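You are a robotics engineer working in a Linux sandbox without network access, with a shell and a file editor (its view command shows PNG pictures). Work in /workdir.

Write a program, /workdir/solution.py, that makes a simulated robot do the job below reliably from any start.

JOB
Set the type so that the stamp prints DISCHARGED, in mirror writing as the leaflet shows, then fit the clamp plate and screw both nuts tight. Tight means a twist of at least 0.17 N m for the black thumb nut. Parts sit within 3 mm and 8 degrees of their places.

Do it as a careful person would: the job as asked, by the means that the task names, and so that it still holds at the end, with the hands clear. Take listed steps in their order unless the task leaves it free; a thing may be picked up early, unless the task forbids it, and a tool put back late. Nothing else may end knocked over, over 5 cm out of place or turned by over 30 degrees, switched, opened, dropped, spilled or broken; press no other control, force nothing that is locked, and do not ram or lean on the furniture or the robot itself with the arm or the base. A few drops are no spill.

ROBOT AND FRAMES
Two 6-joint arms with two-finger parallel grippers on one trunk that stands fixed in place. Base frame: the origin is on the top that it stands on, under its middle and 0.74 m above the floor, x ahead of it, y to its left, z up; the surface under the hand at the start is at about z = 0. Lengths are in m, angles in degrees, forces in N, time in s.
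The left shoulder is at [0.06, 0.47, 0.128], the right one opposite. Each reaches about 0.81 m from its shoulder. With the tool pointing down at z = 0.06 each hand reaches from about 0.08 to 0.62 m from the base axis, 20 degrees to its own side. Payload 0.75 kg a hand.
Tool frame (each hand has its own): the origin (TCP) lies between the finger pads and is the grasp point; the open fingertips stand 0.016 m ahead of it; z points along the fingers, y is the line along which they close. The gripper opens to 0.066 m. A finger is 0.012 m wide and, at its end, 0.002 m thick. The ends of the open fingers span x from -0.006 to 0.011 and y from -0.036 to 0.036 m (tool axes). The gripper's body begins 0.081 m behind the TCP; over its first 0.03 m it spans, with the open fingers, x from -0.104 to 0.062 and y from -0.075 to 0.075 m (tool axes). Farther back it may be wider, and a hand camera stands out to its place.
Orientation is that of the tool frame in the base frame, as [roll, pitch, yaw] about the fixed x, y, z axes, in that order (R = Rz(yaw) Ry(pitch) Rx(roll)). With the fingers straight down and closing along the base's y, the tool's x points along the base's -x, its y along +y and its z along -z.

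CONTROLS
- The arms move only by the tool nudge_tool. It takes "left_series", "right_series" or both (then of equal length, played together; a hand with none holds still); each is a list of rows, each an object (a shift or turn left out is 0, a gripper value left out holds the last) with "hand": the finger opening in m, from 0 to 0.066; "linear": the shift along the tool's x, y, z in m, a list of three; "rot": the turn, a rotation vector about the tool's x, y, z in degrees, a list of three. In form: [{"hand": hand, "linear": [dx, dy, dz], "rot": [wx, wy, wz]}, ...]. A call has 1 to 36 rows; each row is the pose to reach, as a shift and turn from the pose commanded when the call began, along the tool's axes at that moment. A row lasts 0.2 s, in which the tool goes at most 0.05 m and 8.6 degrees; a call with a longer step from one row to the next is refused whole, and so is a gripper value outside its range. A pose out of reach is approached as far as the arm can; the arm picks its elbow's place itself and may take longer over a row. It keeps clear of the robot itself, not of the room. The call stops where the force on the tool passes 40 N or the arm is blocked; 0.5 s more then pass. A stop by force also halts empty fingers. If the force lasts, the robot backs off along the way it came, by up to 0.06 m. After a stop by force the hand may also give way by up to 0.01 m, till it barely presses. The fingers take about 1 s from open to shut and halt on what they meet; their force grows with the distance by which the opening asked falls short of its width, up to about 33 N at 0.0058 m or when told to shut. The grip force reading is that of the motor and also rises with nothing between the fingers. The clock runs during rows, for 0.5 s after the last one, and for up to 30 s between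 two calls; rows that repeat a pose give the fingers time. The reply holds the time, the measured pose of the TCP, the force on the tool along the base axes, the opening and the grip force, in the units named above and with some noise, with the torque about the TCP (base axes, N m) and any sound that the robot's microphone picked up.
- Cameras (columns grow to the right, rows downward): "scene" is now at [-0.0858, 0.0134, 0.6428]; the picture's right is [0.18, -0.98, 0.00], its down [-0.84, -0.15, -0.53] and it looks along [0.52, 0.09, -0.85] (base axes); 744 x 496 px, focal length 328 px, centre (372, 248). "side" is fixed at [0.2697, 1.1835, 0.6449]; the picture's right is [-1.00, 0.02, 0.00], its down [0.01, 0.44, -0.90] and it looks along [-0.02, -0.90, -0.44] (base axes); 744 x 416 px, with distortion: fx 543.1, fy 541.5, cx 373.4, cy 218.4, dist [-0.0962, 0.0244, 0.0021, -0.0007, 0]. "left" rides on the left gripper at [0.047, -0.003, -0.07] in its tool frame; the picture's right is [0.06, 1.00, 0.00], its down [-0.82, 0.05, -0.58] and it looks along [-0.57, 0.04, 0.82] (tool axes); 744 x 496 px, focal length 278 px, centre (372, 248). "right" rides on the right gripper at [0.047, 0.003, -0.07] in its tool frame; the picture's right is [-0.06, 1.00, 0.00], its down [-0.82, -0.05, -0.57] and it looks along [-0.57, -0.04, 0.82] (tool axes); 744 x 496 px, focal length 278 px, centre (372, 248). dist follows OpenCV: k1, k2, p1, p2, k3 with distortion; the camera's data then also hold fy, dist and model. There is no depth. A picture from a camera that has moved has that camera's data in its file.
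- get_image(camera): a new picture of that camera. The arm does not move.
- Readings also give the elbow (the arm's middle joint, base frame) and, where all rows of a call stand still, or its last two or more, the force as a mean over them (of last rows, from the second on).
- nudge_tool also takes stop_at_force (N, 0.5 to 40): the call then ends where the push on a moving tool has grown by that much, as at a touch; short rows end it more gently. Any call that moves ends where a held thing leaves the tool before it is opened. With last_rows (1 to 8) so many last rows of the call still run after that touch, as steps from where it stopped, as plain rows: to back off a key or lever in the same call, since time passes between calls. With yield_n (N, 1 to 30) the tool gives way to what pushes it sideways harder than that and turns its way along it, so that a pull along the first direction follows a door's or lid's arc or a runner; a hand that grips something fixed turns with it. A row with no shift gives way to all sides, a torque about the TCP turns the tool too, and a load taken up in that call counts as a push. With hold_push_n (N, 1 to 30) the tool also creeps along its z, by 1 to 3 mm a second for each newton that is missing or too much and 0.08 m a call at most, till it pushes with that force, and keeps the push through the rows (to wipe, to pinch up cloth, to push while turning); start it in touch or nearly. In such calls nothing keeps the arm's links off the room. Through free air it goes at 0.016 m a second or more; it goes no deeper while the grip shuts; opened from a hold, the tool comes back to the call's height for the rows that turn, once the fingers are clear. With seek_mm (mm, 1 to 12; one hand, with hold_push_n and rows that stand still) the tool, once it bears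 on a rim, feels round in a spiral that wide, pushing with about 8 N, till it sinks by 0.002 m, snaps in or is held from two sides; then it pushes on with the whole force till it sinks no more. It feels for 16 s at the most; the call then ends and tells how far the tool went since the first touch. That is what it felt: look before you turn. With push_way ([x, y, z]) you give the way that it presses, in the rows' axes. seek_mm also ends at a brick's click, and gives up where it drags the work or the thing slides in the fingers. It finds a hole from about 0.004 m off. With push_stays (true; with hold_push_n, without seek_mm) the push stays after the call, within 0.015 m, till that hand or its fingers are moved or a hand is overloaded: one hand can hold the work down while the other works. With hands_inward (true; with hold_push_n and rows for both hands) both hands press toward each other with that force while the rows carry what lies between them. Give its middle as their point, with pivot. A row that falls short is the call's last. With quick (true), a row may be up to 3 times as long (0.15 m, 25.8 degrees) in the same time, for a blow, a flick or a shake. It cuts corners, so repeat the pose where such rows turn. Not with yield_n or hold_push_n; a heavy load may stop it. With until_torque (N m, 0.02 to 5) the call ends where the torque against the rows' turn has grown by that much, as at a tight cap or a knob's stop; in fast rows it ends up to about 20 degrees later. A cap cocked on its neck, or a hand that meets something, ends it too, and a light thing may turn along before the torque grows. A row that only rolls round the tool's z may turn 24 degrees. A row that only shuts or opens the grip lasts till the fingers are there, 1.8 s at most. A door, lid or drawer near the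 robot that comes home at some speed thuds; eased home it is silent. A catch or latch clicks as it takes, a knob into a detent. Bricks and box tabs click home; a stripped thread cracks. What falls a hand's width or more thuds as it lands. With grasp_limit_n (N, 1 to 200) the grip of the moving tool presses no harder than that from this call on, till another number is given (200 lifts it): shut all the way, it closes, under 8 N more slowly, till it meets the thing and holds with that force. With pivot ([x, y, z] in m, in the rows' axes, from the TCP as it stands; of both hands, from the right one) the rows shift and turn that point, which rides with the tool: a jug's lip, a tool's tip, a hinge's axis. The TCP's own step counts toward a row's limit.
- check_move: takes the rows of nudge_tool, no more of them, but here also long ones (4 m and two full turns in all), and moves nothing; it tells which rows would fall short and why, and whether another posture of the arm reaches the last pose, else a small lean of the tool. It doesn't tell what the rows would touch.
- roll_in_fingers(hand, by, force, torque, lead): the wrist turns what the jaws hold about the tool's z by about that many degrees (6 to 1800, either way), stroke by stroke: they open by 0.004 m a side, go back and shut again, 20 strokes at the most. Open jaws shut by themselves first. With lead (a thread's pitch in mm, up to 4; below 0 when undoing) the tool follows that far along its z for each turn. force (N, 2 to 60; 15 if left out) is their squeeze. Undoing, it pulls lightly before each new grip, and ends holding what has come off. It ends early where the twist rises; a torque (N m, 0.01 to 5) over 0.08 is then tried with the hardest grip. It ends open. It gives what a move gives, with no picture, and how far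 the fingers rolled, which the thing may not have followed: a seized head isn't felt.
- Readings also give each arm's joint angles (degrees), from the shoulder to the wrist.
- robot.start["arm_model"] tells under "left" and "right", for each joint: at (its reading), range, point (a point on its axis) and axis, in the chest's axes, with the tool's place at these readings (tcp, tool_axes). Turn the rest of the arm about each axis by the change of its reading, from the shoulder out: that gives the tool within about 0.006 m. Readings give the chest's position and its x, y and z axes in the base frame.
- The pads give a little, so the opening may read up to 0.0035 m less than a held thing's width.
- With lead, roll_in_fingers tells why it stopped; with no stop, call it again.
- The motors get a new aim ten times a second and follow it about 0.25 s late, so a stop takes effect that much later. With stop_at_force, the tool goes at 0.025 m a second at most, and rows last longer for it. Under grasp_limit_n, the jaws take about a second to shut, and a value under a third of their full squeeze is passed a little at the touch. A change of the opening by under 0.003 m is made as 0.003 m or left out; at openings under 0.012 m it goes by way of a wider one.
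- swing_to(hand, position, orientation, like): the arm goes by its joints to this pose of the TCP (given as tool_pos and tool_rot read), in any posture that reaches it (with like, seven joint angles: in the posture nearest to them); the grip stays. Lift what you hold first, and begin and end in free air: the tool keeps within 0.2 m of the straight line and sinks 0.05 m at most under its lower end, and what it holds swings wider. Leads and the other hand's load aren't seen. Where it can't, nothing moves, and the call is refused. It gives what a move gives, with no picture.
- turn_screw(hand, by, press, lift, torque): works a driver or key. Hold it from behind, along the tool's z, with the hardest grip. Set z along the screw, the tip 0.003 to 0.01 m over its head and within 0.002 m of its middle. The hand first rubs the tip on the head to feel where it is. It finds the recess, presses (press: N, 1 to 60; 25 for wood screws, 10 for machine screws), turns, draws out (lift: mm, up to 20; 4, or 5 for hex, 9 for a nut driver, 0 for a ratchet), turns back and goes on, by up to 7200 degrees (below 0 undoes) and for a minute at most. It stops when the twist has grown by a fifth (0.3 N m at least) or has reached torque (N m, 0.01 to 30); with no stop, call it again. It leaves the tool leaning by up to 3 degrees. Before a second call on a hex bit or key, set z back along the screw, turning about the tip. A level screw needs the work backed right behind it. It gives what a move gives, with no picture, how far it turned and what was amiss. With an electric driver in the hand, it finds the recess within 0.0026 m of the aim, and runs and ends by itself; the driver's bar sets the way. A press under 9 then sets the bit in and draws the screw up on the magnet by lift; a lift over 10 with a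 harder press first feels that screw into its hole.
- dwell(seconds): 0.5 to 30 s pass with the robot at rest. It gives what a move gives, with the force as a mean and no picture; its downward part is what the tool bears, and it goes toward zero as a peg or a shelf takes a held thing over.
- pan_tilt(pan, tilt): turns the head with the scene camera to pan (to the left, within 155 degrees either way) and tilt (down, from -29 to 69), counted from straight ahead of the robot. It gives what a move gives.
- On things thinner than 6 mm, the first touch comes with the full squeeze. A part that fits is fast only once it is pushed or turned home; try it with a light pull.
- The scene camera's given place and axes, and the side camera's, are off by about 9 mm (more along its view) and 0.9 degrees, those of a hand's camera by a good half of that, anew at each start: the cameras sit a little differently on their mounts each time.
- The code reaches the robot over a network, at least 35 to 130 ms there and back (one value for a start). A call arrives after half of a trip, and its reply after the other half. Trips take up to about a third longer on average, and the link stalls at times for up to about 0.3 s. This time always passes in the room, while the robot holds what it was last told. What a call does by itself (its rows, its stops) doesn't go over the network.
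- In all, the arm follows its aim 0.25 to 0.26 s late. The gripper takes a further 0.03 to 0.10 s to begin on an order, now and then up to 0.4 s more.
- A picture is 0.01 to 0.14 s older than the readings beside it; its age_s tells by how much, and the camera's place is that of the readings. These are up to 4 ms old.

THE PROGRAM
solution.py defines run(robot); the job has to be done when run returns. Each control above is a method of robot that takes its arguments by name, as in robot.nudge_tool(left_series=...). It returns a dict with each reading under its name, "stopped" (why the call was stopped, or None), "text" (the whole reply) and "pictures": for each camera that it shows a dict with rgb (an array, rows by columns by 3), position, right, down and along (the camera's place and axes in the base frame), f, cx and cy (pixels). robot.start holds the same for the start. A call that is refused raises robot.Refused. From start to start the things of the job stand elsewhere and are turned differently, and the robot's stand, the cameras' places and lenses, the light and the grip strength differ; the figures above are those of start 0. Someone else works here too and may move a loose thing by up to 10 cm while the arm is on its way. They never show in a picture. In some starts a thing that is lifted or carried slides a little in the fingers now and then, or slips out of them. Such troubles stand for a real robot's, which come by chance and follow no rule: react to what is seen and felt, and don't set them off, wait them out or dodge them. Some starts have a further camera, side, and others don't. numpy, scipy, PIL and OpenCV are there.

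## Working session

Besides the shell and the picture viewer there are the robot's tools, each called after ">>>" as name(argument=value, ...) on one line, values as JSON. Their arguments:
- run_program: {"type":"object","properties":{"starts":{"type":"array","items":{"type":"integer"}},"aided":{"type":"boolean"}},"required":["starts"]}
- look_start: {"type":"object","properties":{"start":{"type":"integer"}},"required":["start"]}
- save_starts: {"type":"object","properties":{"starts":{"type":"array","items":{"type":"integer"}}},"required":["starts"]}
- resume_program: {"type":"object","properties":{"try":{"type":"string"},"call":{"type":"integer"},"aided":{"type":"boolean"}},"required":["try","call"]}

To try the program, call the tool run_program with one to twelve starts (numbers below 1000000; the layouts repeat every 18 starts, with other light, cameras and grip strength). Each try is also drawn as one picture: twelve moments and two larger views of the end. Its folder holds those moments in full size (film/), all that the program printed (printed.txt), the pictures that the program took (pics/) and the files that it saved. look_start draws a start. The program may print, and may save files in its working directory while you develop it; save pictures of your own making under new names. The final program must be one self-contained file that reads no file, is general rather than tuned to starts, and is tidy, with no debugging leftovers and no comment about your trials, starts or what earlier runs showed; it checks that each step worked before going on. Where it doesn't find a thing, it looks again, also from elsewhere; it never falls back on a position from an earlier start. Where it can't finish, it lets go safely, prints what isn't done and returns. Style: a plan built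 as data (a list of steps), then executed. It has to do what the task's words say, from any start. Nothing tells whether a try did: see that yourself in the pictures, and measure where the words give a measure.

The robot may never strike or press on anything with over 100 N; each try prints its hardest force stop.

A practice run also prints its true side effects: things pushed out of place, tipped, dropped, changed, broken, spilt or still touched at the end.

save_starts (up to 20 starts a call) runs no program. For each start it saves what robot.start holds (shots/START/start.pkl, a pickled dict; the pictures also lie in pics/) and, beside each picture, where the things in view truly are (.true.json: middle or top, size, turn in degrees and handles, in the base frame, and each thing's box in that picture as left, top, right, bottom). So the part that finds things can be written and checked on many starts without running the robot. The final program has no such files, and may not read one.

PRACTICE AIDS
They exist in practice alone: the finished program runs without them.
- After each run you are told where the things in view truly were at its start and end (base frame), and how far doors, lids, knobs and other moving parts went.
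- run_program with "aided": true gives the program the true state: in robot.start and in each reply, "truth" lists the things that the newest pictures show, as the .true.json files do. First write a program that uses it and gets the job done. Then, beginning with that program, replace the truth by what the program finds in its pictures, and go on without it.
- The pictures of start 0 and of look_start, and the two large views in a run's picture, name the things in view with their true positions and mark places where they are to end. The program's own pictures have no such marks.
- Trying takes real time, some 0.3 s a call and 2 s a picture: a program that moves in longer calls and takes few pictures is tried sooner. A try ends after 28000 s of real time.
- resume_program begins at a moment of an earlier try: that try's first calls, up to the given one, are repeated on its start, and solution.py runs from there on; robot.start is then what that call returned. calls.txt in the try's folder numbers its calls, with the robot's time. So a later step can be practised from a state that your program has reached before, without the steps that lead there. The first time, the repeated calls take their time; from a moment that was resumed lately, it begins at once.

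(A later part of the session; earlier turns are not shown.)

```bash
cd /workdir && cat parts/d_find.py parts/e_grips.py
```

```text
# ---------------------------------------------------------------- finding the loose parts

def arc(u, v, wide, high, start, end):
    angles = np.radians(np.linspace(start, end, 18))
    return list(zip(u + wide * np.cos(angles), v + high * np.sin(angles)))


# The strokes of the raised letters as (y, x) in a slug's frame: its origin under the foot, x to the letter's top.
STROKES = {
    "A": [[(-3.6, -5.6), (0, 5.6), (3.6, -5.6)], [(-2.3, -2.2), (2.3, -2.2)]],
    "C": [arc(0, 0, 3.6, 5.6, 42, 318)],
    "D": [[(-3.6, -5.6), (-3.6, 5.6), *arc(-0.5, 0, 4.1, 5.6, 90, -90), (-3.6, -5.6)]],
    "E": [[(3.6, 5.6), (-3.6, 5.6), (-3.6, -5.6), (3.6, -5.6)], [(-3.6, 0), (2.2, 0)]],
    "G": [[*arc(0, 0, 3.6, 5.6, 42, 352), (0.5, -0.8)]],
    "H": [[(-3.6, -5.6), (-3.6, 5.6)], [(3.6, -5.6), (3.6, 5.6)], [(-3.6, 0), (3.6, 0)]],
    "I": [[(0, -5.6), (0, 5.6)], [(-2.2, 5.6), (2.2, 5.6)], [(-2.2, -5.6), (2.2, -5.6)]],
    "N": [[(-3.6, -5.6), (-3.6, 5.6), (3.6, -5.6), (3.6, 5.6)]],
    "R": [[(-3.6, -5.6), (-3.6, 5.6), *arc(0.4, 2.6, 3.2, 3, 90, -90), (-3.6, -0.4)], [(0, -0.4), (3.6, -5.6)]],
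    "S": [[*arc(0, 2.8, 3.6, 2.8, 20, 270), *arc(0, -2.8, 3.6, 2.8, 90, -160)]],
    "T": [[(-3.6, 5.6), (3.6, 5.6)], [(0, 5.6), (0, -5.6)]],
}
SYMMETRIC = "HINS"
LETTER_Z = 29.0

SLUG = Solid([box((-11, 11), (-5.5, 5.5), (0, 8)), box((-8, 8), (-5.5, 5.5), (8, 27.5))], step=1.5)
NUT_WIDTH, NUT_HEIGHT = 24.0, 12.5
NUT = Solid([box((-x, x), (-y, y), (0, NUT_HEIGHT), 0) for x, y, *_ in ring(0, 0, 0, 12.2, 24)[1:6]],
            [ring(0, 0, NUT_HEIGHT, 12.2, 40), ring(0, 0, 0, 12.2, 40), ring(0, 0, NUT_HEIGHT, 3.6, 12)])
PLATE = Solid([box((s * 9, s * 19), (-68.5, 68.5), (0, 5)) for s in (1, -1)]
              + [box((-19, 19), (s * 68.5, s * 110), (0, 5)) for s in (1, -1)],
              [ring(0, s * STUD_Y, 5, 3.3) for s in (1, -1)])
SOLIDS = {"slug": SLUG, "nut": NUT, "plate": PLATE}
HOLDER_HULL = np.array(list(itertools.product((-19, 19), (-112, 112), (60, 80))))

# How a part can rest on level ground: its pose there, and the height of the outline that shows from above.
RESTS = [("slug", shift(z=5.5) @ turn(x=90) @ shift(z=-14), 11.0),
         ("slug", shift(z=10) @ turn(y=98.7) @ shift(z=-14), 18.0),
         ("nut", np.eye(4), NUT_HEIGHT)]
PLATE_HOME = shift(110, 0, 18)
# The levels on which parts are looked for, each with its ranges in x and y.
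GROUNDS = [(BOARD_TOP, (-145, 185), (-360, 360)), (0, (-240, 280), (-470, 470)), (23, (70, 150), (-130, 130)),
           (SLOT_FLOOR, (-40, 40), (-130, 130)), (SLOT_RIM, (-40, 40), (-100, 100))]


def lettered_slug(letter):
    """A slug's solid with the edges of its raised letter."""
    middle = np.vstack([line((a[1], a[0], 0), (b[1], b[0], 0), int(4 * norm(np.subtract(a, b))) + 1)
                        for stroke in STROKES[letter] for a, b in zip(stroke, stroke[1:])
                        if norm(np.subtract(a, b)) > 0.01])
    aside = np.c_[np.cross(middle[::5, 3:], (0, 0, 1)), 0 * middle[::5, 3:]]
    outline = np.vstack([middle[::5] + aside, middle[::5] - aside])
    outline = outline[norm(outline[:, None, :3] - middle[:, :3], axis=2).min(1) > 0.9]
    core = [box((x - 0.65, x + 0.65), (y - 0.65, y + 0.65), (27.5, 30), 0) for x, y in middle[::4, :2]]
    return Solid([*SLUG.boxes, *core], [outline + (0, 0, z, 0, 0, 0) for z in (27.6, 30)], step=1.5)


class Part:
    """A loose part where it was last seen."""

    def __init__(self, kind, pose, letter=None):
        self.kind, self.pose, self.letter, self.solid = kind, pose, letter, SOLIDS[kind]
        self.score, self.fitted = 0.0, False

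    def at(self, pose):
        return Part(self.kind, pose, self.letter)

    @property
    def corners(self):
        return apply(self.pose, [c for b in self.solid.boxes for c in itertools.product(b[0:6:3], b[1:6:3], b[2:6:3])])

    @property
    def middle(self):
        return apply(self.pose, (0, 0, self.solid.boxes[:, 5].max() / 2))

    @property
    def upright(self):
        return lean(self.pose) < 30


def on_board(x, y, margin=0.0):
    return BOARD_X[0] + margin < x < BOARD_X[1] - margin and abs(y) < BOARD_Y - margin


def can_rest(x, y, ground):
    """Whether a part's middle can be at this place with a ground of this height under it."""
    if ground > 60:
        return abs(x) < 18 and (abs(y) < 78 if ground > SLOT_FLOOR else abs(y) < 112)
    if ground:
        return on_board(x, y, -4)
    return not on_board(x, y, -2) and not (x > 175 and abs(y) < 190)


def redness(view):
    red, green, blue = np.moveaxis(cv2.GaussianBlur(view.rgb.astype(np.float32), (0, 0), 0.5), 2, 0)
    return np.maximum((red - green - 1.5 * abs(green - blue)) / (red + 25), 0)


def top_view(views, x, y, z, scale):
    """The level z within the ranges x and y as seen from straight above, pieced together from the nearest views."""
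    size = np.round(scale * np.r_[np.ptp(x), np.ptp(y)]).astype(int)
    xs, ys = ((np.arange(n) - (n - 1) / 2) / scale for n in size)
    xs, ys = np.float32(np.mean(x) + xs), np.float32(np.mean(y) - ys)
    to_board = np.array([[1 / scale, 0, xs[0]], [0, -1 / scale, ys[0]], [0, 0, z], [0, 0, 1]])
    total, weights = np.zeros((size[1], size[0], 4), np.float32), np.zeros(size[::-1], np.float32)
    for view in views:
        if view.layers is None:
            view.layers = np.dstack([view.rgb.astype(np.float32), redness(view)])
        usable = np.pad(view.free[1:-1, 1:-1], 1)
        if z < 60:
            cv2.fillConvexPoly(usable, cv2.convexHull(view.project(HOLDER_HULL).astype(np.int32)), 0)
        lens = np.c_[view.focal * np.eye(3, 2), np.r_[(view.size - 1) / 2, 1]]
        warp = lens @ inv(view.pose)[:3] @ to_board
        layers, weight = (cv2.warpPerspective(a, warp, size, flags=cv2.INTER_LINEAR | cv2.WARP_INVERSE_MAP)
                          for a in (view.layers, np.minimum(cv2.distanceTransform(usable, cv2.DIST_L2, 3), 12)))
        eye = np.float32(view.pose[:3, 3])
        nearness = 4e4 / ((xs - eye[0]) ** 2 + (ys[:, None] - eye[1]) ** 2 + (eye[2] - np.float32(z)) ** 2)
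        ahead = warp[2, 0] * np.arange(size[0]) + warp[2, 1] * np.arange(size[1])[:, None] + warp[2, 2] > 0
        weight *= weight * nearness ** 4 * ahead
        total += layers * weight[..., None]
        weights += weight
    total /= weights[..., None] + 1e-9
    top = View(total[..., :3], 1e4 * scale, shift(np.mean(x), np.mean(y), z + 1e4) @ turn(x=180))
    top.free = cv2.erode(np.uint8(weights > 0.01), np.ones((5, 5)))
    top.layers = total
    return top


def summits(values, radius, least, count):
    """The pixels of the highest local maxima."""
    rows, columns = np.nonzero((values >= cv2.dilate(values, np.ones((2 * radius + 1,) * 2))) & (values > least))
    return np.c_[columns, rows][np.argsort(-values[rows, columns])[:count]]


def letter_template(letter, yaw):
    """A letter from above on 40 x 40 pixels of half a millimetre, with zero mean and unit norm."""
    canvas = np.zeros((160, 160), np.float32)
    for stroke in STROKES[letter]:
        points = np.array(stroke)[:, ::-1] @ turn(z=yaw)[:2, :2].T * (8, -8) + 79.5
        cv2.polylines(canvas, [np.round(points * 16).astype(np.int32)], False, 1, 17, shift=4)
    canvas = cv2.GaussianBlur(canvas, (0, 0), 4).reshape(40, 4, 40, 4).mean((1, 3)).ravel()
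    return (canvas - canvas.mean()) / norm(canvas - canvas.mean())


READINGS = [(letter, yaw) for letter in STROKES for yaw in range(0, 180 if letter in SYMMETRIC else 360, 6)]
TEMPLATES = np.array([letter_template(*reading) for reading in READINGS])


def read_letter(views, x, y, z):
    """The letter near this point: the slug's pose, the letter, how well it fits and its lead over other readings."""
    top = top_view(views, (x - 14, x + 14), (y - 14, y + 14), z, 2)
    windows = np.lib.stride_tricks.sliding_window_view(top.layers[..., 3], (40, 40)).reshape(-1, 1600)
    windows = windows - windows.mean(1, keepdims=True)
    matches = windows @ TEMPLATES.T / np.sqrt((windows ** 2).sum(1, keepdims=True) + 0.1)
    window, best = np.unravel_index(matches.argmax(), matches.shape)
    letter, yaw = READINGS[best]
    rivals = [k for k, (other, turned) in enumerate(READINGS)
              if other != letter or abs(wrap(turned - yaw, 180 if letter in SYMMETRIC else 360)) > 40]
    pose = shift(x + (window % 17 - 8) / 2, y - (window // 17 - 8) / 2, z - LETTER_Z) @ turn(z=yaw)
    return pose, letter, matches.max(), matches.max() - matches[:, rivals].max()


def best_views(views, point, count):
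    """The nearest views that show the surroundings of a point."""
    if len(views) == 1:
        return views
    around = point + np.array([(0, 0, 0), (10, 0, 0), (-10, 0, 0), (0, 10, 0), (0, -10, 0)])
    showing = [view for view in views if view.shows(view.project(around)).sum() >= 4
               and not hidden(BOARD.boxes, view.pose[:3, 3], around[:1])[0]]
    return sorted(showing, key=lambda view: norm(view.pose[:3, 3] - point))[:count]


def fit_resting(part, views, mm=2.0, degrees=6.0, stages=((5, 2), (3, 1), (3, 0.6)), count=3):
    """Refines the pose of a part that rests on something level."""
    carry = adjoint(inv(part.pose) @ shift(*part.middle))
    covariance = carry @ spread((mm, mm, 0.5), (0.7, 0.7, degrees)) @ carry.T
    sightings = [(part.solid, view) for view in best_views(views, part.middle, count)]
    part.pose, part.score, _ = fit(sightings, part.pose, covariance, stages)
    return part


def upright_slug(views, x, y, ground):
    pose, letter, match, lead = read_letter(views, x, y, ground + LETTER_Z)
    if match < 0.78:
        return None
    slug = fit_resting(Part("slug", pose, letter if lead > 0.035 else None), views, 0.7, 3, ((3, 1), (3, 0.6)))
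    slug.score += match - 0.6
    return slug if slug.score > 0.55 else None


def outline_matches(top, solid, rest, yaws):
    """For each pixel of a top view: how well a solid's outline fits there at best, and at which yaw."""
    maps = np.pad(top.edge_map(1.3), ((0, 0), (25, 25), (25, 25)))
    (width, height), middle = top.size, top.pose[:2, 3]
    best, turned = np.full((height, width), -1, np.float32), np.zeros((height, width), np.float32)
    blank = View(np.zeros((51, 51, 3)), top.focal, top.pose)
    for yaw in yaws:
        _, pixels, normals = blank.edges(solid, shift(*middle) @ turn(z=yaw) @ rest)
        directions = np.round(np.arctan2(normals[:, 1], normals[:, 0]) / np.pi * 8).astype(int) % 8
        total = np.zeros_like(best)
        for direction, (u, v) in zip(directions, np.round(pixels).astype(int)):
            total += maps[direction, v:v + height, u:u + width]
        total /= len(pixels)
        turned[total > best] = yaw
        best = np.maximum(best, total)
    return best, turned


def red_tip(slug, views):
    """How much redder a lying slug is at its letter's end than at its foot."""
    ends = [apply(slug.pose, list(itertools.product(range(-6, 7), (-4, -2, 0, 2, 4), (z, z + 1)))) for z in (28.5, -2)]
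    differences = [0.0]
    for view in best_views(views, slug.middle, 6):
        pixels = [np.clip(view.project(end) + 0.5, 0, view.size - 1).astype(int) for end in ends]
        letter, foot = (np.percentile(view.layers[p[:, 1], p[:, 0], 3], 85) for p in pixels)
        differences.append(letter - foot)
    return max(differences) + min(differences)


def resting_parts(views, ground, kind, rest, height):
    """The parts that rest on one ground in one way, found by their outline."""
    level, x, y = ground
    top = top_view(views, x, y, level + height, 1)
    flips = (0, 180) if kind == "slug" else (0,)
    matches, turned = outline_matches(top, SOLIDS[kind], rest, range(0, 360, 10) if kind == "slug" else [0])
    places = [(top.on_level(p, level + height)[:2], turned[p[1], p[0]]) for p in summits(matches, 6, 0.1, 400)]
    for (place, yaw), flip in itertools.product([p for p in places if can_rest(*p[0], level)][:25], flips):
        part = fit_resting(Part(kind, shift(*place, level) @ turn(z=yaw + flip) @ rest), views)
        if kind == "slug" and part.score > 0.3:
            red = red_tip(part, views)
            like_fixture = level > 20 or min(norm(place - pocket) for pocket in POCKETS) < 14
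            part.score += np.clip(red, -0.15, 0.1) - like_fixture * (0.25 if red < 0.12 else 0.12)
        if part.score > (0.5 if kind == "slug" else 0.45):
            yield part


def find_parts(views, known=()):
    """All slugs and nuts that the views show, other than the known ones."""
    found = []
    for ground in GROUNDS:
        level, x, y = ground
        top = top_view(views, x, y, level + LETTER_Z, 1)
        strokes = cv2.morphologyEx(top.layers[..., 3], cv2.MORPH_TOPHAT, np.ones((6, 6)))
        places = [top.on_level(pixel, level + LETTER_Z)[:2]
                  for pixel in summits(cv2.GaussianBlur(strokes, (0, 0), 4.5), 7, 0.012, 60)]
        found += [upright_slug(views, *place, level) for place in places if can_rest(*place, level)]
        for rest in RESTS:
            found += resting_parts(views, ground, *rest)
    parts = list(known)
    for part in sorted(filter(None, found), key=lambda part: -part.score):
        gaps = [(part.middle - other.middle) * (1, 1, 0.3) for other in parts if other.kind != "plate"]
        if all(norm(gap) > (11 if part.letter and abs(gap[2]) < 1 else 16) for gap in gaps):
            parts.append(part)
    return parts[len(known):]


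def find_plate(views):
    """The clamp plate on its supports, on the board, on the table or on the holder, or None."""
    searches = [(PLATE_HOME, 12, range(-6, 7, 3))]
    searches += [(shift(0, 0, z), 12, range(-6, 7, 3)) for z in (COLLAR_TOP, STUD_TOP, SLOT_FLOOR + 30)]
    searches += [(shift(x, y, z), 70, range(0, 180, 5)) for z in (BOARD_TOP, PLATE_HOME[2, 3], 2)
                 for x, y in itertools.product((-90, 40, 170), (0, -140, 140, -280, 280))]
    best = None
    for count, (centre, reach, yaws) in enumerate(searches):
        x, y, z = centre[:3, 3]
        top = top_view(views, (x - 190, x + 190), (y - 190, y + 190), z + 5, 1)
        moves = shifts(*[np.arange(-reach, reach + 1, 2)] * 2, 0)
        guess = max((scan(PLATE, top, centre @ turn(z=yaw), moves) for yaw in yaws), key=lambda guess: guess[0])[1]
        plate = fit_resting(Part("plate", guess), views, degrees=2, count=5)
        if brass_share(plate, top) > 0.5 and (best is None or plate.score > best.score):
            best = plate
        if best and best.score > 0.55 and count in (0, 3):
            break
    return best if best and best.score > 0.4 else None


def brass_share(plate, top):
    """How much of the plate's face is yellow in a top view."""
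    face = apply(plate.pose, list(itertools.product((-14, 14), range(-104, 105, 8), (5,))))
    pixels = np.clip(top.project(face) + 0.5, 0, top.size - 1).astype(int)
    red, green, blue = top.rgb[pixels[:, 1], pixels[:, 0]].T
    return np.mean((green - blue > 0.25 * red) & (green - blue > 0.8 * (red - green)))


# ---------------------------------------------------------------- room for the gripper, and ways to hold a part

def grid(x, y, z, step):
    return list(itertools.product(*(np.linspace(*r, int(np.ptp(r) / step) + 2 - (r[0] == r[1])) for r in (x, y, z))))


FINGER_POINTS = np.array([p for d in (0, 4, 8, 13, 19, 26, 34, 42) for p in
                          grid((-1.2 - 0.364 * d, 8.6 + 0.2 * d), (0, 1.7 + 0.444 * d), (FINGER_TIP - d,) * 2, 7)]
                         + grid((-22, 18), (10, 42), (-60, -30), 14))
BODY_POINTS = np.array(grid((-35, 35), (-75, 75), (-90, -62), 16) + grid((-104, -50), (-25, 25), (-130, -86), 20)
                       + grid((40, 55), (-11, 11), (-90, -74), 20) + grid((-35, 35), (-35, 35), (-235, -115), 36))
FIXTURES = np.array([box(BOARD_X, (-BOARD_Y, BOARD_Y), (-20, BOARD_TOP)), box((-999, 999), (-999, 999), (-50, 0)),
                     box((-21, 21), (-112, 112), (0, SLOT_FLOOR)), box((-16, 16), (-70, 70), (0, SLOT_RIM))]
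                    + [box((x - 14.6, x + 14.6), (y - 9.1, y + 9.1), (0, 13)) for x, y in POCKETS]
                    + [b for s in (1, -1) for b in (box((-30, 30), (s * 73, s * 117), (0, 64)),
                                                    box((-5, 5), (s * 93, s * 103), (0, STUD_TOP)),
                                                    box((83, 137), (s * 54, s * 66), (0, 18)),
                                                    box((106, 114), (s * 186, s * 194), (0, 18)))]
                    + [box((163 + 0.68 * z, 370), (-213, 213), (0, z + 13)) for z in range(0, 270, 13)])
FINGER_ENDS = [(-1.2, 0, FINGER_TIP), (8.6, 0, FINGER_TIP)]
PINCH = shift(z=9)
# Grips on the plate: how far from its middle, and the tool's pitch.
PLATE_GRIPS = [(0, 0), (0, -15), (0, 15), (19, 0), (-19, 0), (0, -28), (0, 28), (19, -28), (-19, 28)]


def distances(points, boxes):
    """Each point's signed distance from the nearest box."""
    outside = np.maximum(boxes[:, :3] - points[:, None], points[:, None] - boxes[:, 3:6])
    return (norm(np.maximum(outside, 0), axis=2) + np.minimum(outside.max(2), 0)).min(1)


def clearance(tool, opening, parts):
    """The room that is left round the gripper beyond a margin that grows with the distance from its tips."""
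    fingers = FINGER_POINTS + (0, opening / 2, 0)
    local = np.vstack([fingers, fingers * (1, -1, 1), BODY_POINTS])
    points = apply(tool, local)
    near = (FIXTURES[:, :3] < points.max(0) + 15).all(1) & (FIXTURES[:, 3:6] > points.min(0) - 15).all(1)
    near[1] = True
    room = distances(points, FIXTURES[near])
    for part in parts:
        if part.kind == "plate" or norm(part.middle - tool[:3, 3]) < 220:
            boxes = part.solid.boxes + (0, 0, 0, 0, 0, 2.5 * (part.kind == "slug"), 0)
            room = np.minimum(room, distances(apply(inv(part.pose), points), boxes))
    return (room - 1 - 0.04 * (FINGER_TIP - local[:, 2])).min()


class Grip:
    """An arm's hold on a part: the part's pose in the tool frame, and the part's axis along which the jaws close."""

    def __init__(self, arm, part, tool, axis, width, play):
        self.arm, self.part, self.axis, self.width, self.opening = arm, part, axis, width, width + play
        self.held = inv(tool) @ part.pose

    def tool_for(self, pose):
        return pose @ inv(self.held)

    def close_on(self, pose):
        """Takes a part's pose in the tool frame and squares and centres it as the closing jaws do."""
        axis = pose[:3, self.axis] * np.sign(pose[1, self.axis])
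        middle = self.part.at(pose).middle
        square = exp6(np.r_[0, 0, 0, np.cross(axis, (0, 1, 0)) * (self.part.kind != "nut")])
        self.held = shift(*middle * (1, 0, 1)) @ square @ shift(*-middle) @ pose

    def measure(self, solid, views, guess, along, down, tip):
        """The held pose near a guess that views in the tool frame show, and its score. The jaws leave three ways free."""
        carry = adjoint(inv(guess) @ PINCH)
        covariance = carry @ spread((along, 0.15, down), (0.4, tip, 0.3)) @ carry.T
        return fit([(solid, view) for view in views], guess, covariance, FINE)[:2]


def holds(part, pitches):
    """Tool poses on a part, the plainest first, each with the closing axis, the width and the play of the jaws."""
    def down_to(tool, height):
        return shift(z=height + part.corners[:, 2].min() - apply(tool, FINGER_ENDS)[:, 2].min()) @ tool

    if part.kind == "plate":
        for height, (aside, pitch), flip in itertools.product((-3, 0.8), PLATE_GRIPS, (0, 180)):
            tool = part.pose @ turn(z=flip) @ hanging(0, aside, 2.5, -90, pitch) @ shift(-3.5, 0, -9)
            yield down_to(tool, height), 0, 38, 10
    elif part.kind == "nut":
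        for pitch, play, yaw in itertools.product(pitches, (10, 6), range(0, 360, 20)):
            tool = hanging(*part.middle, yaw, pitch) @ shift(-2 * bool(pitch), 0, -12)
            yield down_to(tool, 3.5), 0, NUT_WIDTH, play
    else:
        for pitch, play, (axis, width), flip in itertools.product(pitches, (10, 6), enumerate((16, 11, 30)), (0, 180)):
            if abs(part.pose[2, axis]) > 0.4:
                continue
            for height in (24.25,) if part.upright else ((19, 23, 15), (19, 23, 15, 10), (15,))[axis]:
                tool = hanging(*apply(part.pose, (0, 0, height)), heading(part.pose, axis) - 90 + flip, pitch)
                tool = tool @ shift(-0.3 if part.upright and abs(pitch) < 25 else -3, 0, -9)
                yield max(tool, down_to(tool, 2), key=lambda pose: pose[2, 3]), axis, width, play


def free_spots(parts, near, giver, takers):
    """Places on the board and the table with room to put a part, which one arm reaches and one of some others."""
    spots = np.array([(x, y, BOARD_TOP * on_board(x, y) + 0.5) for x in range(-175, 240, 15) for y in range(-405, 406, 15)
                      if on_board(x, y, 20) or not on_board(x, y, -40)])
    room = np.minimum(distances(spots, FIXTURES[2:4]) - 25, distances(spots, FIXTURES[4:]))
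    for part in parts:
        room = np.minimum(room, distances(apply(inv(part.pose), spots), part.solid.boxes) - 14)
    ranges = [norm((spots - arm.shoulder)[:, :2], axis=1) for arm in (giver, *takers)]
    stretch = np.maximum(ranges[0], np.min(ranges[1:], 0))
    from_post = norm(apply(inv(giver.base), spots)[:, :2], axis=1)
    costs = (0.5 * norm((spots - near)[:, :2], axis=1) - 6 * np.minimum(room, 35) + 120 * (spots[:, 2] < 5)
             + 2 * np.maximum(stretch - 480, 0))
    usable = (room > 19) & (stretch < 590) & (np.min(ranges, 0) > 230) & (from_post > 120)
    return [spots[k] - (0, 0, 0.5) for k in np.argsort(costs) if usable[k]]
```

```bash
cd /workdir && cat parts/f_job.py
```

```text
# ---------------------------------------------------------------- the job

PLAIN_PITCHES = (0, -10, 10, -20, 20, -30, 30)
SETTING_PITCHES = (0, -10, 10, -20, 15)
RAISING_PITCHES = (33, -52, -46, 38, -56, 28)
SECOND_TRIES = ((0, 0), (0, 0), (0, 0.7), (0, -0.7), (0, 0), (0.8, 0), (-0.8, 0))
NUT_OPENING = NUT_WIDTH + 10
# Strokes on a nut: squeeze in N, degrees in all and in a row, and the torque in N m that ends them.
RUNNING, TIGHTENING, PROVING = (10, 300, 8.4, 0.06), (200, 70, 2, 0.26), (200, 18, 1, 0.2)


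def slot_pose(index):
    return shift(0, (index - 4.5) * SLOT_PITCH, SLOT_FLOOR)


def nut_seat(sign):
    return shift(0, sign * STUD_Y, PLATE_TOP)


def round_nut(sign):
    """The tool pose in which the fingers take the nut on a stud, however far down it is."""
    return hanging(0, sign * STUD_Y, PLATE_TOP + 3.8 + FINGER_TIP)


def same_letter(pose, letter):
    """The slug poses that print the same as this one."""
    return [pose, pose @ turn(z=180)] if letter in SYMMETRIC else [pose]


class Job:
    def __init__(self, robot):
        self.robot = robot
        self.arms = {side: Arm(robot, side) for side in SIDES}
        self.parking, self.away = {}, None
        self.parts, self.grip = [], None
        self.holder = np.eye(4)
        self.surveys = 0

    # getting to know the arms and the table

    def clear_view(self):
        """Parks both arms beside the board and finds it with the scene camera."""
        for side, sign in zip(SIDES, (1, -1)):
            arm = self.arms[side]
            arm.synchronise()
            arm.move(arm.base @ hanging(300, 470 * sign, 280), opening=66)
            self.parking[side] = arm.q
        for pan, tilt in ((0, 58), (12, 50), (-12, 64)):
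            self.robot.pan_tilt(pan=pan, tilt=tilt)
            board, score = board_in_scene(self.robot.get_image(camera="scene")["pictures"]["scene"])
            if score > 0.45:
                for arm in self.arms.values():
                    arm.base = arm.base_prior = inv(shift(*board[:2, 3]) @ turn(z=heading(board)))
                return
        raise Failed("the board is not to be seen")

    def calibrate(self, side):
        """Finds the arm's joint offsets and its camera's mount from pictures of the board and the fingers."""
        arm, sign, views = self.use(self.arms[side]), 1 if side == "left" else -1, []
        arm.sightings, arm.finger_sightings = [], []
        for x, y, z, yaw, pitch in ((20, 220, 200, 0, 0), (0, 120, 210, -45, 10), (0, 200, 220, -95, 0),
                                    (-30, 180, 180, 40, -12), (40, 170, 190, -60, -10)):
            poses = [hanging(x, sign * (y + out), z, sign * yaw, pitch) for out in range(0, 200, 25)]
            pose = next((pose for pose in poses if arm.solve(pose) is not None), None)
            if pose is not None:
                arm.travel(pose, opening=66)
                views.append(arm.snap())
        if len(views) < 3 or not arm.see_fingers(views):
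            raise Failed(f"the {side} camera does not show its fingers")
        for view in views:
            arm.place(view, lost=True)
        if len(arm.sightings) < 3:
            raise Failed(f"the {side} camera does not show the board")

    def use(self, arm):
        """Parks the other arm."""
        if self.away not in (None, arm):
            self.park()
        self.away = arm
        return arm

    def park(self):
        if self.away:
            self.away.travel(self.away.tool_at(self.parking[self.away.side]))
        self.away = None

    def look(self, arm):
        if self.grip:
            self.grip.part.pose = arm.tool @ self.grip.held
        return arm.place(arm.snap(), self.parts)

    def look_down(self, x, y, z, yaws):
        """A picture whose clear upper part shows this place, taken by the nearer arm that reaches it."""
        for arm in sorted(self.arms.values(), key=lambda arm: norm(arm.shoulder[:2] - (x, y))):
            for out, yaw, pitch in itertools.product(range(0, 200, 20), yaws, (0, -15)):
                pose = hanging(x + out, y, z, yaw * np.sign(arm.shoulder[1]), pitch)
                if norm((pose[:3, 3] - arm.shoulder)[:2]) < 210:
                    continue
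                if arm.solve(pose) is not None and clearance(pose, 66, self.parts) > 5:
                    self.use(arm).travel(pose, opening=66)
                    return [self.look(arm)]
                if out > 0 and norm((pose[:3, 3] - arm.shoulder)[:2]) > 300:
                    break
        return []

    def survey(self):
        """Looks over the whole board and the table round it, from other places each time."""
        x, y, yaw = ((10, 0, -90), (-45, 30, -75), (70, -25, -100))[self.surveys % 3]
        self.surveys += 1
        strips = [385, 315, 245, 175, 105, 35, -35, -105, -175, -245, -315, -385]
        if self.away is self.arms["right"]:
            strips.reverse()
        self.parts = [part for part in self.parts if part.fitted]
        views = [view for strip in strips for view in self.look_down(x, strip + y, 150, (yaw, yaw + 25))]
        self.parts += find_parts(views, self.parts)
        if not any(part.kind == "plate" for part in self.parts):
            self.parts += filter(None, [find_plate(views)])

    # planning

    def others(self, part):
        return [other for other in self.parts if other is not part]

    def grips(self, part, others, pitches, least, suits=lambda grip: True):
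        """The grips on a part that an arm reaches and that leave the least room asked for."""
        arms = sorted(self.arms.values(), key=lambda arm: abs(norm((arm.shoulder - part.middle)[:2]) - 300))
        for tool, *jaws in holds(part, pitches):
            grips = [grip for grip in (Grip(arm, part, tool, *jaws) for arm in arms) if suits(grip)]
            if grips and clearance(tool, grips[0].opening, others) > least:
                yield from (grip for grip in grips if grip.arm.reaches(tool))

    def deliveries(self, part, others, targets, least=0.0):
        """The grips that take the part straight to one of the target poses, each with that pose."""
        def target_for(grip):
            for target in targets:
                tool = grip.tool_for(target)
                if part.kind == "slug" and (grip.axis != 0 or tool[1, 0] < 0.5):
                    continue
                if grip.arm.reaches(tool) and (part.kind != "nut" or abs(grip.arm.solve(tool)[5]) < 0.6):
                    return target
            return None

        if part.upright or part.kind != "slug":
            pitches = SETTING_PITCHES if part.kind == "slug" else (0,)
            for grip in self.grips(part, others, pitches, least, lambda grip: target_for(grip) is not None):
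                yield grip, target_for(grip)

    def spot_for(self, grip, rest, useful, takers, patience=150):
        """A pose, resting in this way, in which the grip can leave its part and from which the job goes on."""
        others = self.others(grip.part)
        spots = free_spots(others, grip.part.middle, grip.arm, takers)
        for spot, yaw in itertools.product(spots[:20] + spots[20::1 + len(spots) // patience], range(0, 360, 30)):
            pose = shift(*spot) @ turn(z=yaw) @ rest
            tool = grip.tool_for(pose)
            if (grip.arm.reaches(tool) and clearance(tool, grip.opening, others) > 0.2 and useful(pose)
                    and self.allowed(grip, pose)):
                return pose
        return None

    def detours(self, part, targets, least):
        """The grips that bring the part nearer to a direct delivery, each with the pose to leave it in."""
        others, takers = self.others(part), self.arms.values()
        if targets and (part.upright or part.kind != "slug"):
            takers = {grip.arm for grip, _ in self.deliveries(part.at(targets[0]), [], targets, -np.inf)}

        def delivers(pose):
            return not targets or next(self.deliveries(part.at(pose), others, targets, 1.0), None) is not None

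        def raisings(lying, room):
            return self.grips(lying, others, RAISING_PITCHES, room,
                              lambda grip: grip.axis < 2 and clearance(grip.tool_for(shift(-500)), 26, []) > 0)

        if part.upright or part.kind != "slug":
            rest = np.eye(4) if part.upright else turn(x=180) @ shift(z=-2 * part.solid.boxes[0, 5] / 2)
            choices = [(self.grips(part, others, PLAIN_PITCHES, least), rest, delivers)]
        else:
            rest = RESTS[0][1] if abs(part.pose[2, 1]) > 0.7 else RESTS[1][1]
            if rest[2, :2] @ part.pose[2, :2] < 0:
                rest = rest @ turn(z=180)
            choices = [(raisings(part, least), np.eye(4), lambda pose: True),
                       (self.grips(part, others, PLAIN_PITCHES, least), rest,
                        lambda pose: next(raisings(part.at(pose), 0.5), None) is not None)]
        for grips, rest, useful in choices:
            for grip in itertools.islice((grip for grip in grips if self.allowed(grip, part.pose)), 6 if takers else 0):
                pose = self.spot_for(grip, rest, useful, takers)
                if pose is not None:
                    yield grip, pose

    def allowed(self, grip, pose):
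        """Whether the robot would bring the grip to where it has its part in this pose."""
        tool = grip.tool_for(pose)
        return self.use(grip.arm).allows(shift(z=55) @ tool, tool)

    def fetch(self, part, targets):
        """Gets the part into a grip that can bring it to one of the targets, moving it first if need be."""
        for _ in range(4):
            for least in (0.3, -1.5, -4.0):
                for grip, target in self.deliveries(part, self.others(part), targets, least):
                    if self.allowed(grip, part.pose) and self.allowed(grip, target):
                        self.take(grip)
                        return target
                plan = next(self.detours(part, targets, least), None)
                if plan:
                    self.take(plan[0])
                    self.put_down(plan[1])
                    break
            else:
                break
            if not targets and part.upright:
                return None
        raise Failed(f"there is no way to take a {part.kind}")

    # handling

    def see_resting(self, part, views):
        """Checks that the part is where it was, and measures it again."""
        seen = fit_resting(part.at(part.pose), views, stages=((8, 3), (5, 2), (3, 1), (3, 0.6)))
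        if seen.score < 0.28 or norm(seen.middle - part.middle) > 6:
            raise Failed(f"a {part.kind} is not where it was")
        part.pose, part.score = seen.pose, seen.score

    def take(self, grip):
        arm, part, views = self.use(grip.arm), grip.part, []
        arm.travel(shift(z=55) @ grip.tool_for(part.pose), opening=grip.opening)
        arm.synchronise()
        for height in (55, 22):
            if views:
                arm.move(shift(z=height) @ grip.tool_for(part.pose))
            views.append(self.look(arm))
            self.see_resting(part, views)
        place = arm.tool @ inv(views[-1].tool) @ part.pose
        tool = grip.tool_for(place)
        arm.settle(shift(z=22) @ tool, mm=(0.8, 1.0, 2.0), degrees=1.5, tries=4)
        if arm.lower(tool, step=4) > 5:
            raise Failed(f"the fingers do not get down round a {part.kind}")
        if not arm.adrift:
            arm.settle(tool, mm=(1.0, 1.5, 1.3), degrees=2.0, tries=2)
        if not -3.5 < arm.grip(0) - grip.width < 1.5:
            raise Failed(f"the jaws did not close on a {part.kind}")
        grip.close_on(inv(arm.tool) @ place)
        self.grip = grip
        arm.move(shift(z=35) @ tool, step=8)
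        view = arm.between_jaws(self.look_at_held())
        guess = scan(part.solid, view, grip.held, shifts(np.arange(-2.4, 2.5, 0.3), 0, 0), 1.0)[1]
        grip.held, part.score = grip.measure(part.solid, [view], guess, 1.5, 0.5, 1.0)

    def look_at_held(self):
        if abs(self.grip.arm.opening - self.grip.width) > 4:
            raise Failed(f"a {self.grip.part.kind} has slipped out of the fingers")
        return self.look(self.grip.arm)

    def still_held(self, view):
        """Whether the view shows the part in the fingers about as it was last measured."""
        grip = self.grip
        held, score = grip.measure(grip.part.solid, [grip.arm.between_jaws(view)], grip.held, 0.4, 0.3, 0.6)
        moved = norm(grip.part.at(held).corners - grip.part.at(grip.held).corners, axis=1).max()
        if score < 0.25 or moved > 1.2:
            return False
        grip.held, grip.part.score = held, score
        return True

    def study_held(self):
        """Measures a part that has slid in the fingers, against plain ground and in changing light."""
        grip, arm, part = self.grip, self.grip.arm, self.grip.part
        sign, views = np.sign(arm.shoulder[1]), []
        for yaw, pitch in ((-90, 0), (-50, 15), (-10, -10)):
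            poses = [hanging(0, sign * y, 175, sign * yaw, pitch) for y in range(180, 400, 25)]
            arm.travel(next(pose for pose in poses if arm.solve(pose) is not None))
            views.append(arm.between_jaws(self.look_at_held()))
        solid = lettered_slug(part.letter) if part.letter else part.solid
        slides = shifts(np.arange(-8, 8.1, 0.5), 0, np.arange(-5, 12.1, 0.5))
        guesses = [(grip.held, 0.03)]
        for view in views:
            scans = [scan(solid, view, PINCH @ turn(y=tip) @ inv(PINCH) @ grip.held, slides, 1.0) for tip in range(-36, 37, 3)]
            guesses += [(pose, 0.0) for _, pose in sorted(scans, key=lambda found: -found[0])[:4]]
        fits = [(*grip.measure(solid, views, guess, 1.2, 1.2, 3.0), bonus) for guess, bonus in guesses]
        grip.held, part.score, _ = max(fits, key=lambda found: found[1] + found[2])

    def hover(self, pose, height, doubt=False):
        """Brings the held part this high over a pose. Gives a view from there."""
        grip, arm = self.grip, self.grip.arm
        for attempt in range(3):
            if attempt or doubt:
                self.study_held()
            tool = grip.tool_for(pose)
            if not arm.reaches(tool) or clearance(tool, grip.width, self.others(grip.part)) < -4:
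                break
            if norm(arm.tool[:3, 3] - tool[:3, 3]) > height + 10:
                arm.travel(shift(z=height + 22) @ tool)
                arm.synchronise()
                if not self.still_held(self.look_at_held()):
                    continue
            arm.move(shift(z=height) @ grip.tool_for(pose), step=5)
            view = self.look_at_held()
            if self.still_held(view):
                return view
        raise Failed(f"a {grip.part.kind} has turned in the fingers")

    def let_go(self):
        """Opens the jaws and lifts them clear."""
        grip, arm = self.grip, self.grip.arm
        grip.part.pose = arm.tool @ grip.held
        arm.grip(grip.opening)
        self.grip = None
        arm.move(shift(z=45) @ arm.tool, step=8)

    def put_down(self, pose):
        """Leaves the held part in this pose, and looks at it there."""
        grip, arm, part = self.grip, self.grip.arm, self.grip.part
        self.hover(pose, 10)
        arm.touch(grip.tool_for(pose)[2, 3])
        self.let_go()
        part.pose = shift(*(part.middle - part.at(pose).middle) * (1, 1, 0)) @ pose
        views = [self.look(arm)]
        if part.kind == "slug" and part.upright and not part.letter:
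            for yaw in (-90, 0):
                views += self.look_down(*part.middle[:2], 105, (yaw, yaw + 45))
            seen = upright_slug(views, *part.middle[:2], pose[2, 3])
            if not (seen and seen.letter):
                raise Failed("a slug's letter cannot be read")
            part.pose, part.letter = seen.pose, seen.letter
        else:
            self.see_resting(part, views)

    def see_holder(self, view):
        """The holder's pose as this view shows it: it has a little play in its cradle."""
        holder, score, _ = fit([(HOLDER, view.without(self.parts))], self.holder,
                               spread((0.5, 0.5, 0.2), (0.1, 0.1, 0.2)), FINE)
        return holder if score > 0.4 else self.holder

    def aim_at(self, target, height, doubt=False):
        """The tool pose that has the held part at a pose on the holder, by one picture of both from this height."""
        view = self.hover(target, height, doubt)
        return self.grip.arm.tool @ inv(view.tool) @ self.see_holder(view) @ target @ inv(self.grip.held)

    def insert(self, target, rims, mm, degrees):
        """Lowers the held part to its target, aiming anew over each of the rims that are this much higher."""
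        grip, arm = self.grip, self.grip.arm
        for attempt, aside in enumerate(SECOND_TRIES):
            goal = shift(*aside) @ self.aim_at(target, rims[0] + 4, doubt=attempt == 4)
            for rim in rims:
                arm.settle(shift(z=rim + 2.5) @ goal, mm, degrees, point=grip.held[:3, 3])
                if arm.sink(goal[2, 3] + rim - 3.7) > 2 and attempt % 2:
                    arm.seek(2, 8)
                if arm.tool[2, 3] > goal[2, 3] + rim - 1.7:
                    break
            else:
                if arm.sink(goal[2, 3] - 1) < 5:
                    return
            arm.move(shift(z=rims[0] + 4) @ goal, step=3)
        raise Failed(f"a {grip.part.kind} does not go into its place")

    def see_seated(self, part, seat, views):
        """Whether the views show a part in its seat."""
        seen = fit_resting(part.at(seat), views, 0.7, 2)
        return seen.score > 0.25 and norm(seen.middle - part.at(seat).middle) < 2.5

    def stroke(self, arm, sign, squeeze, degrees, step, torque):
        """Takes the nut on a stud and turns it on. Gives whether it resisted with this torque."""
        pose = round_nut(sign)
        pose = pose @ turn(z=-degrees / 2 - arm.roll(arm.solve(pose)))
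        if norm(arm.tool[:3, 3] - pose[:3, 3]) > 10:
            self.use(arm).travel(shift(z=30) @ pose, opening=NUT_OPENING)
            arm.settle(shift(z=22) @ pose, mm=(1, 1, 2), degrees=2, tries=4)
            if arm.sink(pose[2, 3]) > 4:
                raise Failed("the fingers do not get down round a nut")
        arm.twist(-degrees / 2)
        if arm.adrift:
            arm.synchronise()
        arm.settle(pose, mm=(0.6, 0.6, 1.5), degrees=(1, 1, 5), tries=5)
        if abs(arm.grip(0, grasp_limit_n=squeeze) - NUT_WIDTH) > 3:
            self.parts = [part for part in self.parts if part is not self.nut_on(sign)]
            raise Failed("a nut is not on its stud")
        stopped = arm.twist(degrees / 2, step, until_torque=torque)
        arm.grip(NUT_OPENING, grasp_limit_n=200)
        return "torque" in (stopped or "")

    # the steps

    def loose(self, kind):
        return [part for part in self.parts if part.kind == kind and not part.fitted]

    def set_letter(self, index):
        letter, slot = WORD[index], slot_pose(index)
        if sum(part.fitted for part in self.parts) > index:
            return
        for part in sorted(self.loose("slug"), key=lambda part: -part.middle[1]):
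            missing = not any(other.letter == letter for other in self.loose("slug"))
            if part.middle[2] > 60 or (missing and not part.letter):
                self.fetch(part, [])
        slugs = [part for part in self.loose("slug") if part.letter == letter]
        if not slugs:
            raise Failed(f"no slug with {letter} is to be seen")
        slug = slugs[0]
        target = self.fetch(slug, same_letter(slot, letter))
        self.insert(target, [SLOT_RIM - SLOT_FLOOR], (0.35, 0.45, 1.2), 1.0)
        self.let_go()
        if not self.see_seated(slug, target, [self.look(self.away)]):
            raise Failed(f"the {letter} does not sit in its slot")
        slug.pose, slug.fitted = target, True

    def first_misprint(self):
        """The first slot that does not show its letter the right way up, or None."""
        unread = list(range(len(WORD)))
        for x, z, yaw in ((0, 155, -90), (-25, 170, -45), (20, 185, -110)):
            views = [view for y in (-45, 0, 45) for view in self.look_down(x, y, z, (yaw, yaw + 25))]
            for index in list(unread):
                slot = slot_pose(index)
                pose, letter, match, _ = read_letter(views, *slot[:2, 3], SLOT_FLOOR + LETTER_Z)
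                turned = wrap(heading(pose), 180 if letter in SYMMETRIC else 360)
                if match > 0.7 and letter == WORD[index] and abs(turned) < 10 and norm((pose - slot)[:2, 3]) < 2.6:
                    unread.remove(index)
            if not unread:
                return None
        return unread[0]

    def check_type(self):
        """Reads the type. From a wrong slot on, it is taken out and set again."""
        for index in range(len(WORD)):
            self.set_letter(index)
        first = self.first_misprint()
        if first is not None:
            for part in self.parts:
                part.fitted = part.fitted and part.middle[1] < slot_pose(first - 0.5)[1, 3]
            raise Failed(f"letter {first + 1} does not read as it should")

    def fit_plate(self):
        plates = self.loose("plate")
        if not plates:
            raise Failed("the plate is not to be seen")
        seat = shift(z=COLLAR_TOP)
        target = self.fetch(plates[0], [seat, seat @ turn(z=180)])
        self.insert(target, [SLOT_FLOOR + 28.2 - COLLAR_TOP, STUD_TOP - COLLAR_TOP], (0.4, 0.35, 1.2), (0.5, 0.4, 0.2))
        self.let_go()
        if not self.see_seated(plates[0], target, [self.look(self.away)]):
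            raise Failed("the plate does not sit on its collars")
        plates[0].pose, plates[0].fitted = target, True

    def nut_on(self, sign):
        return next((part for part in self.parts if part.kind == "nut" and part.fitted and sign * part.middle[1] > 0), None)

    def start_nut(self, sign):
        """Sets a nut on its stud and gives it the first turn."""
        nuts = sorted(self.loose("nut"), key=lambda nut: -sign * nut.middle[1])
        if not nuts:
            raise Failed("no nut is to be seen")
        nut = nuts[0]
        target = self.fetch(nut, [shift(0, sign * STUD_Y, STUD_TOP) @ turn(z=yaw) for yaw in range(0, 360, 20)])
        grip, arm = self.grip, self.grip.arm
        for attempt, aside in enumerate(SECOND_TRIES):
            goal = shift(*aside) @ self.aim_at(target, 6, doubt=attempt == 4)
            arm.settle(shift(z=2.5) @ goal, (0.4, 0.4, 1.2), 1.0, point=grip.held[:3, 3])
            if arm.touch(goal[2, 3]) < -1.2:
                break
            arm.move(shift(z=6) @ goal, step=3)
        else:
            raise Failed("a nut does not go onto its stud")
        nut.pose, nut.fitted, self.grip = nut_seat(sign), True, None
        arm.twist(150, until_torque=0.1)
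        arm.grip(NUT_OPENING)

    def tighten_nut(self, sign):
        """Runs a nut down till it bears, tightens it, and tries it once more."""
        if not self.nut_on(sign):
            self.start_nut(sign)
        arm = min(self.arms.values(), key=lambda arm: (not arm.reaches(round_nut(sign)), arm is not self.away))
        for _ in range(14):
            if self.stroke(arm, sign, *RUNNING):
                self.stroke(arm, sign, *TIGHTENING)
                if self.stroke(arm, sign, *PROVING):
                    break
        else:
            raise Failed("a nut does not get tight")
        arm.move(shift(z=45) @ arm.tool, step=8)
        if not self.see_seated(self.nut_on(sign), nut_seat(sign), [self.look(arm)]):
            raise Failed("a nut does not bear on the plate")

    def lay_aside(self):
        """Puts down the part that is still held."""
        grip, arm, part = self.grip, self.grip.arm, self.grip.part
        arm.move(shift(z=max(0, 135 - arm.tool[2, 3])) @ arm.tool, step=10)
        if part.kind == "plate":
            poses = (pose for pose in (PLATE_HOME, PLATE_HOME @ turn(z=180)) if arm.reaches(grip.tool_for(pose)))
        else:
            rests = [rest @ turn(z=flip) for kind, rest, _ in RESTS if kind == part.kind for flip in (0, 180)]
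            poses = (self.spot_for(grip, rest, lambda pose: True, [arm], 30) for rest in [np.eye(4)] + rests)
        pose = next((pose for pose in poses if pose is not None), None)
        if pose is not None:
            self.put_down(pose)

    def let_be(self):
        """Leaves the working hand empty and clear of everything."""
        arm = self.away
        if arm is None:
            return
        if self.grip and abs(arm.opening - self.grip.width) < 4:
            self.lay_aside()
        self.grip = None
        arm.grip(arm.opening + 10, grasp_limit_n=200)
        arm.move(shift(z=45 * (arm.tool[2, 3] < 130)) @ arm.tool, step=10)

    def recover(self):
        """Starts afresh after a trouble: with an empty hand and a new look at everything."""
        self.let_be()
        if self.surveys:
            self.survey()
```

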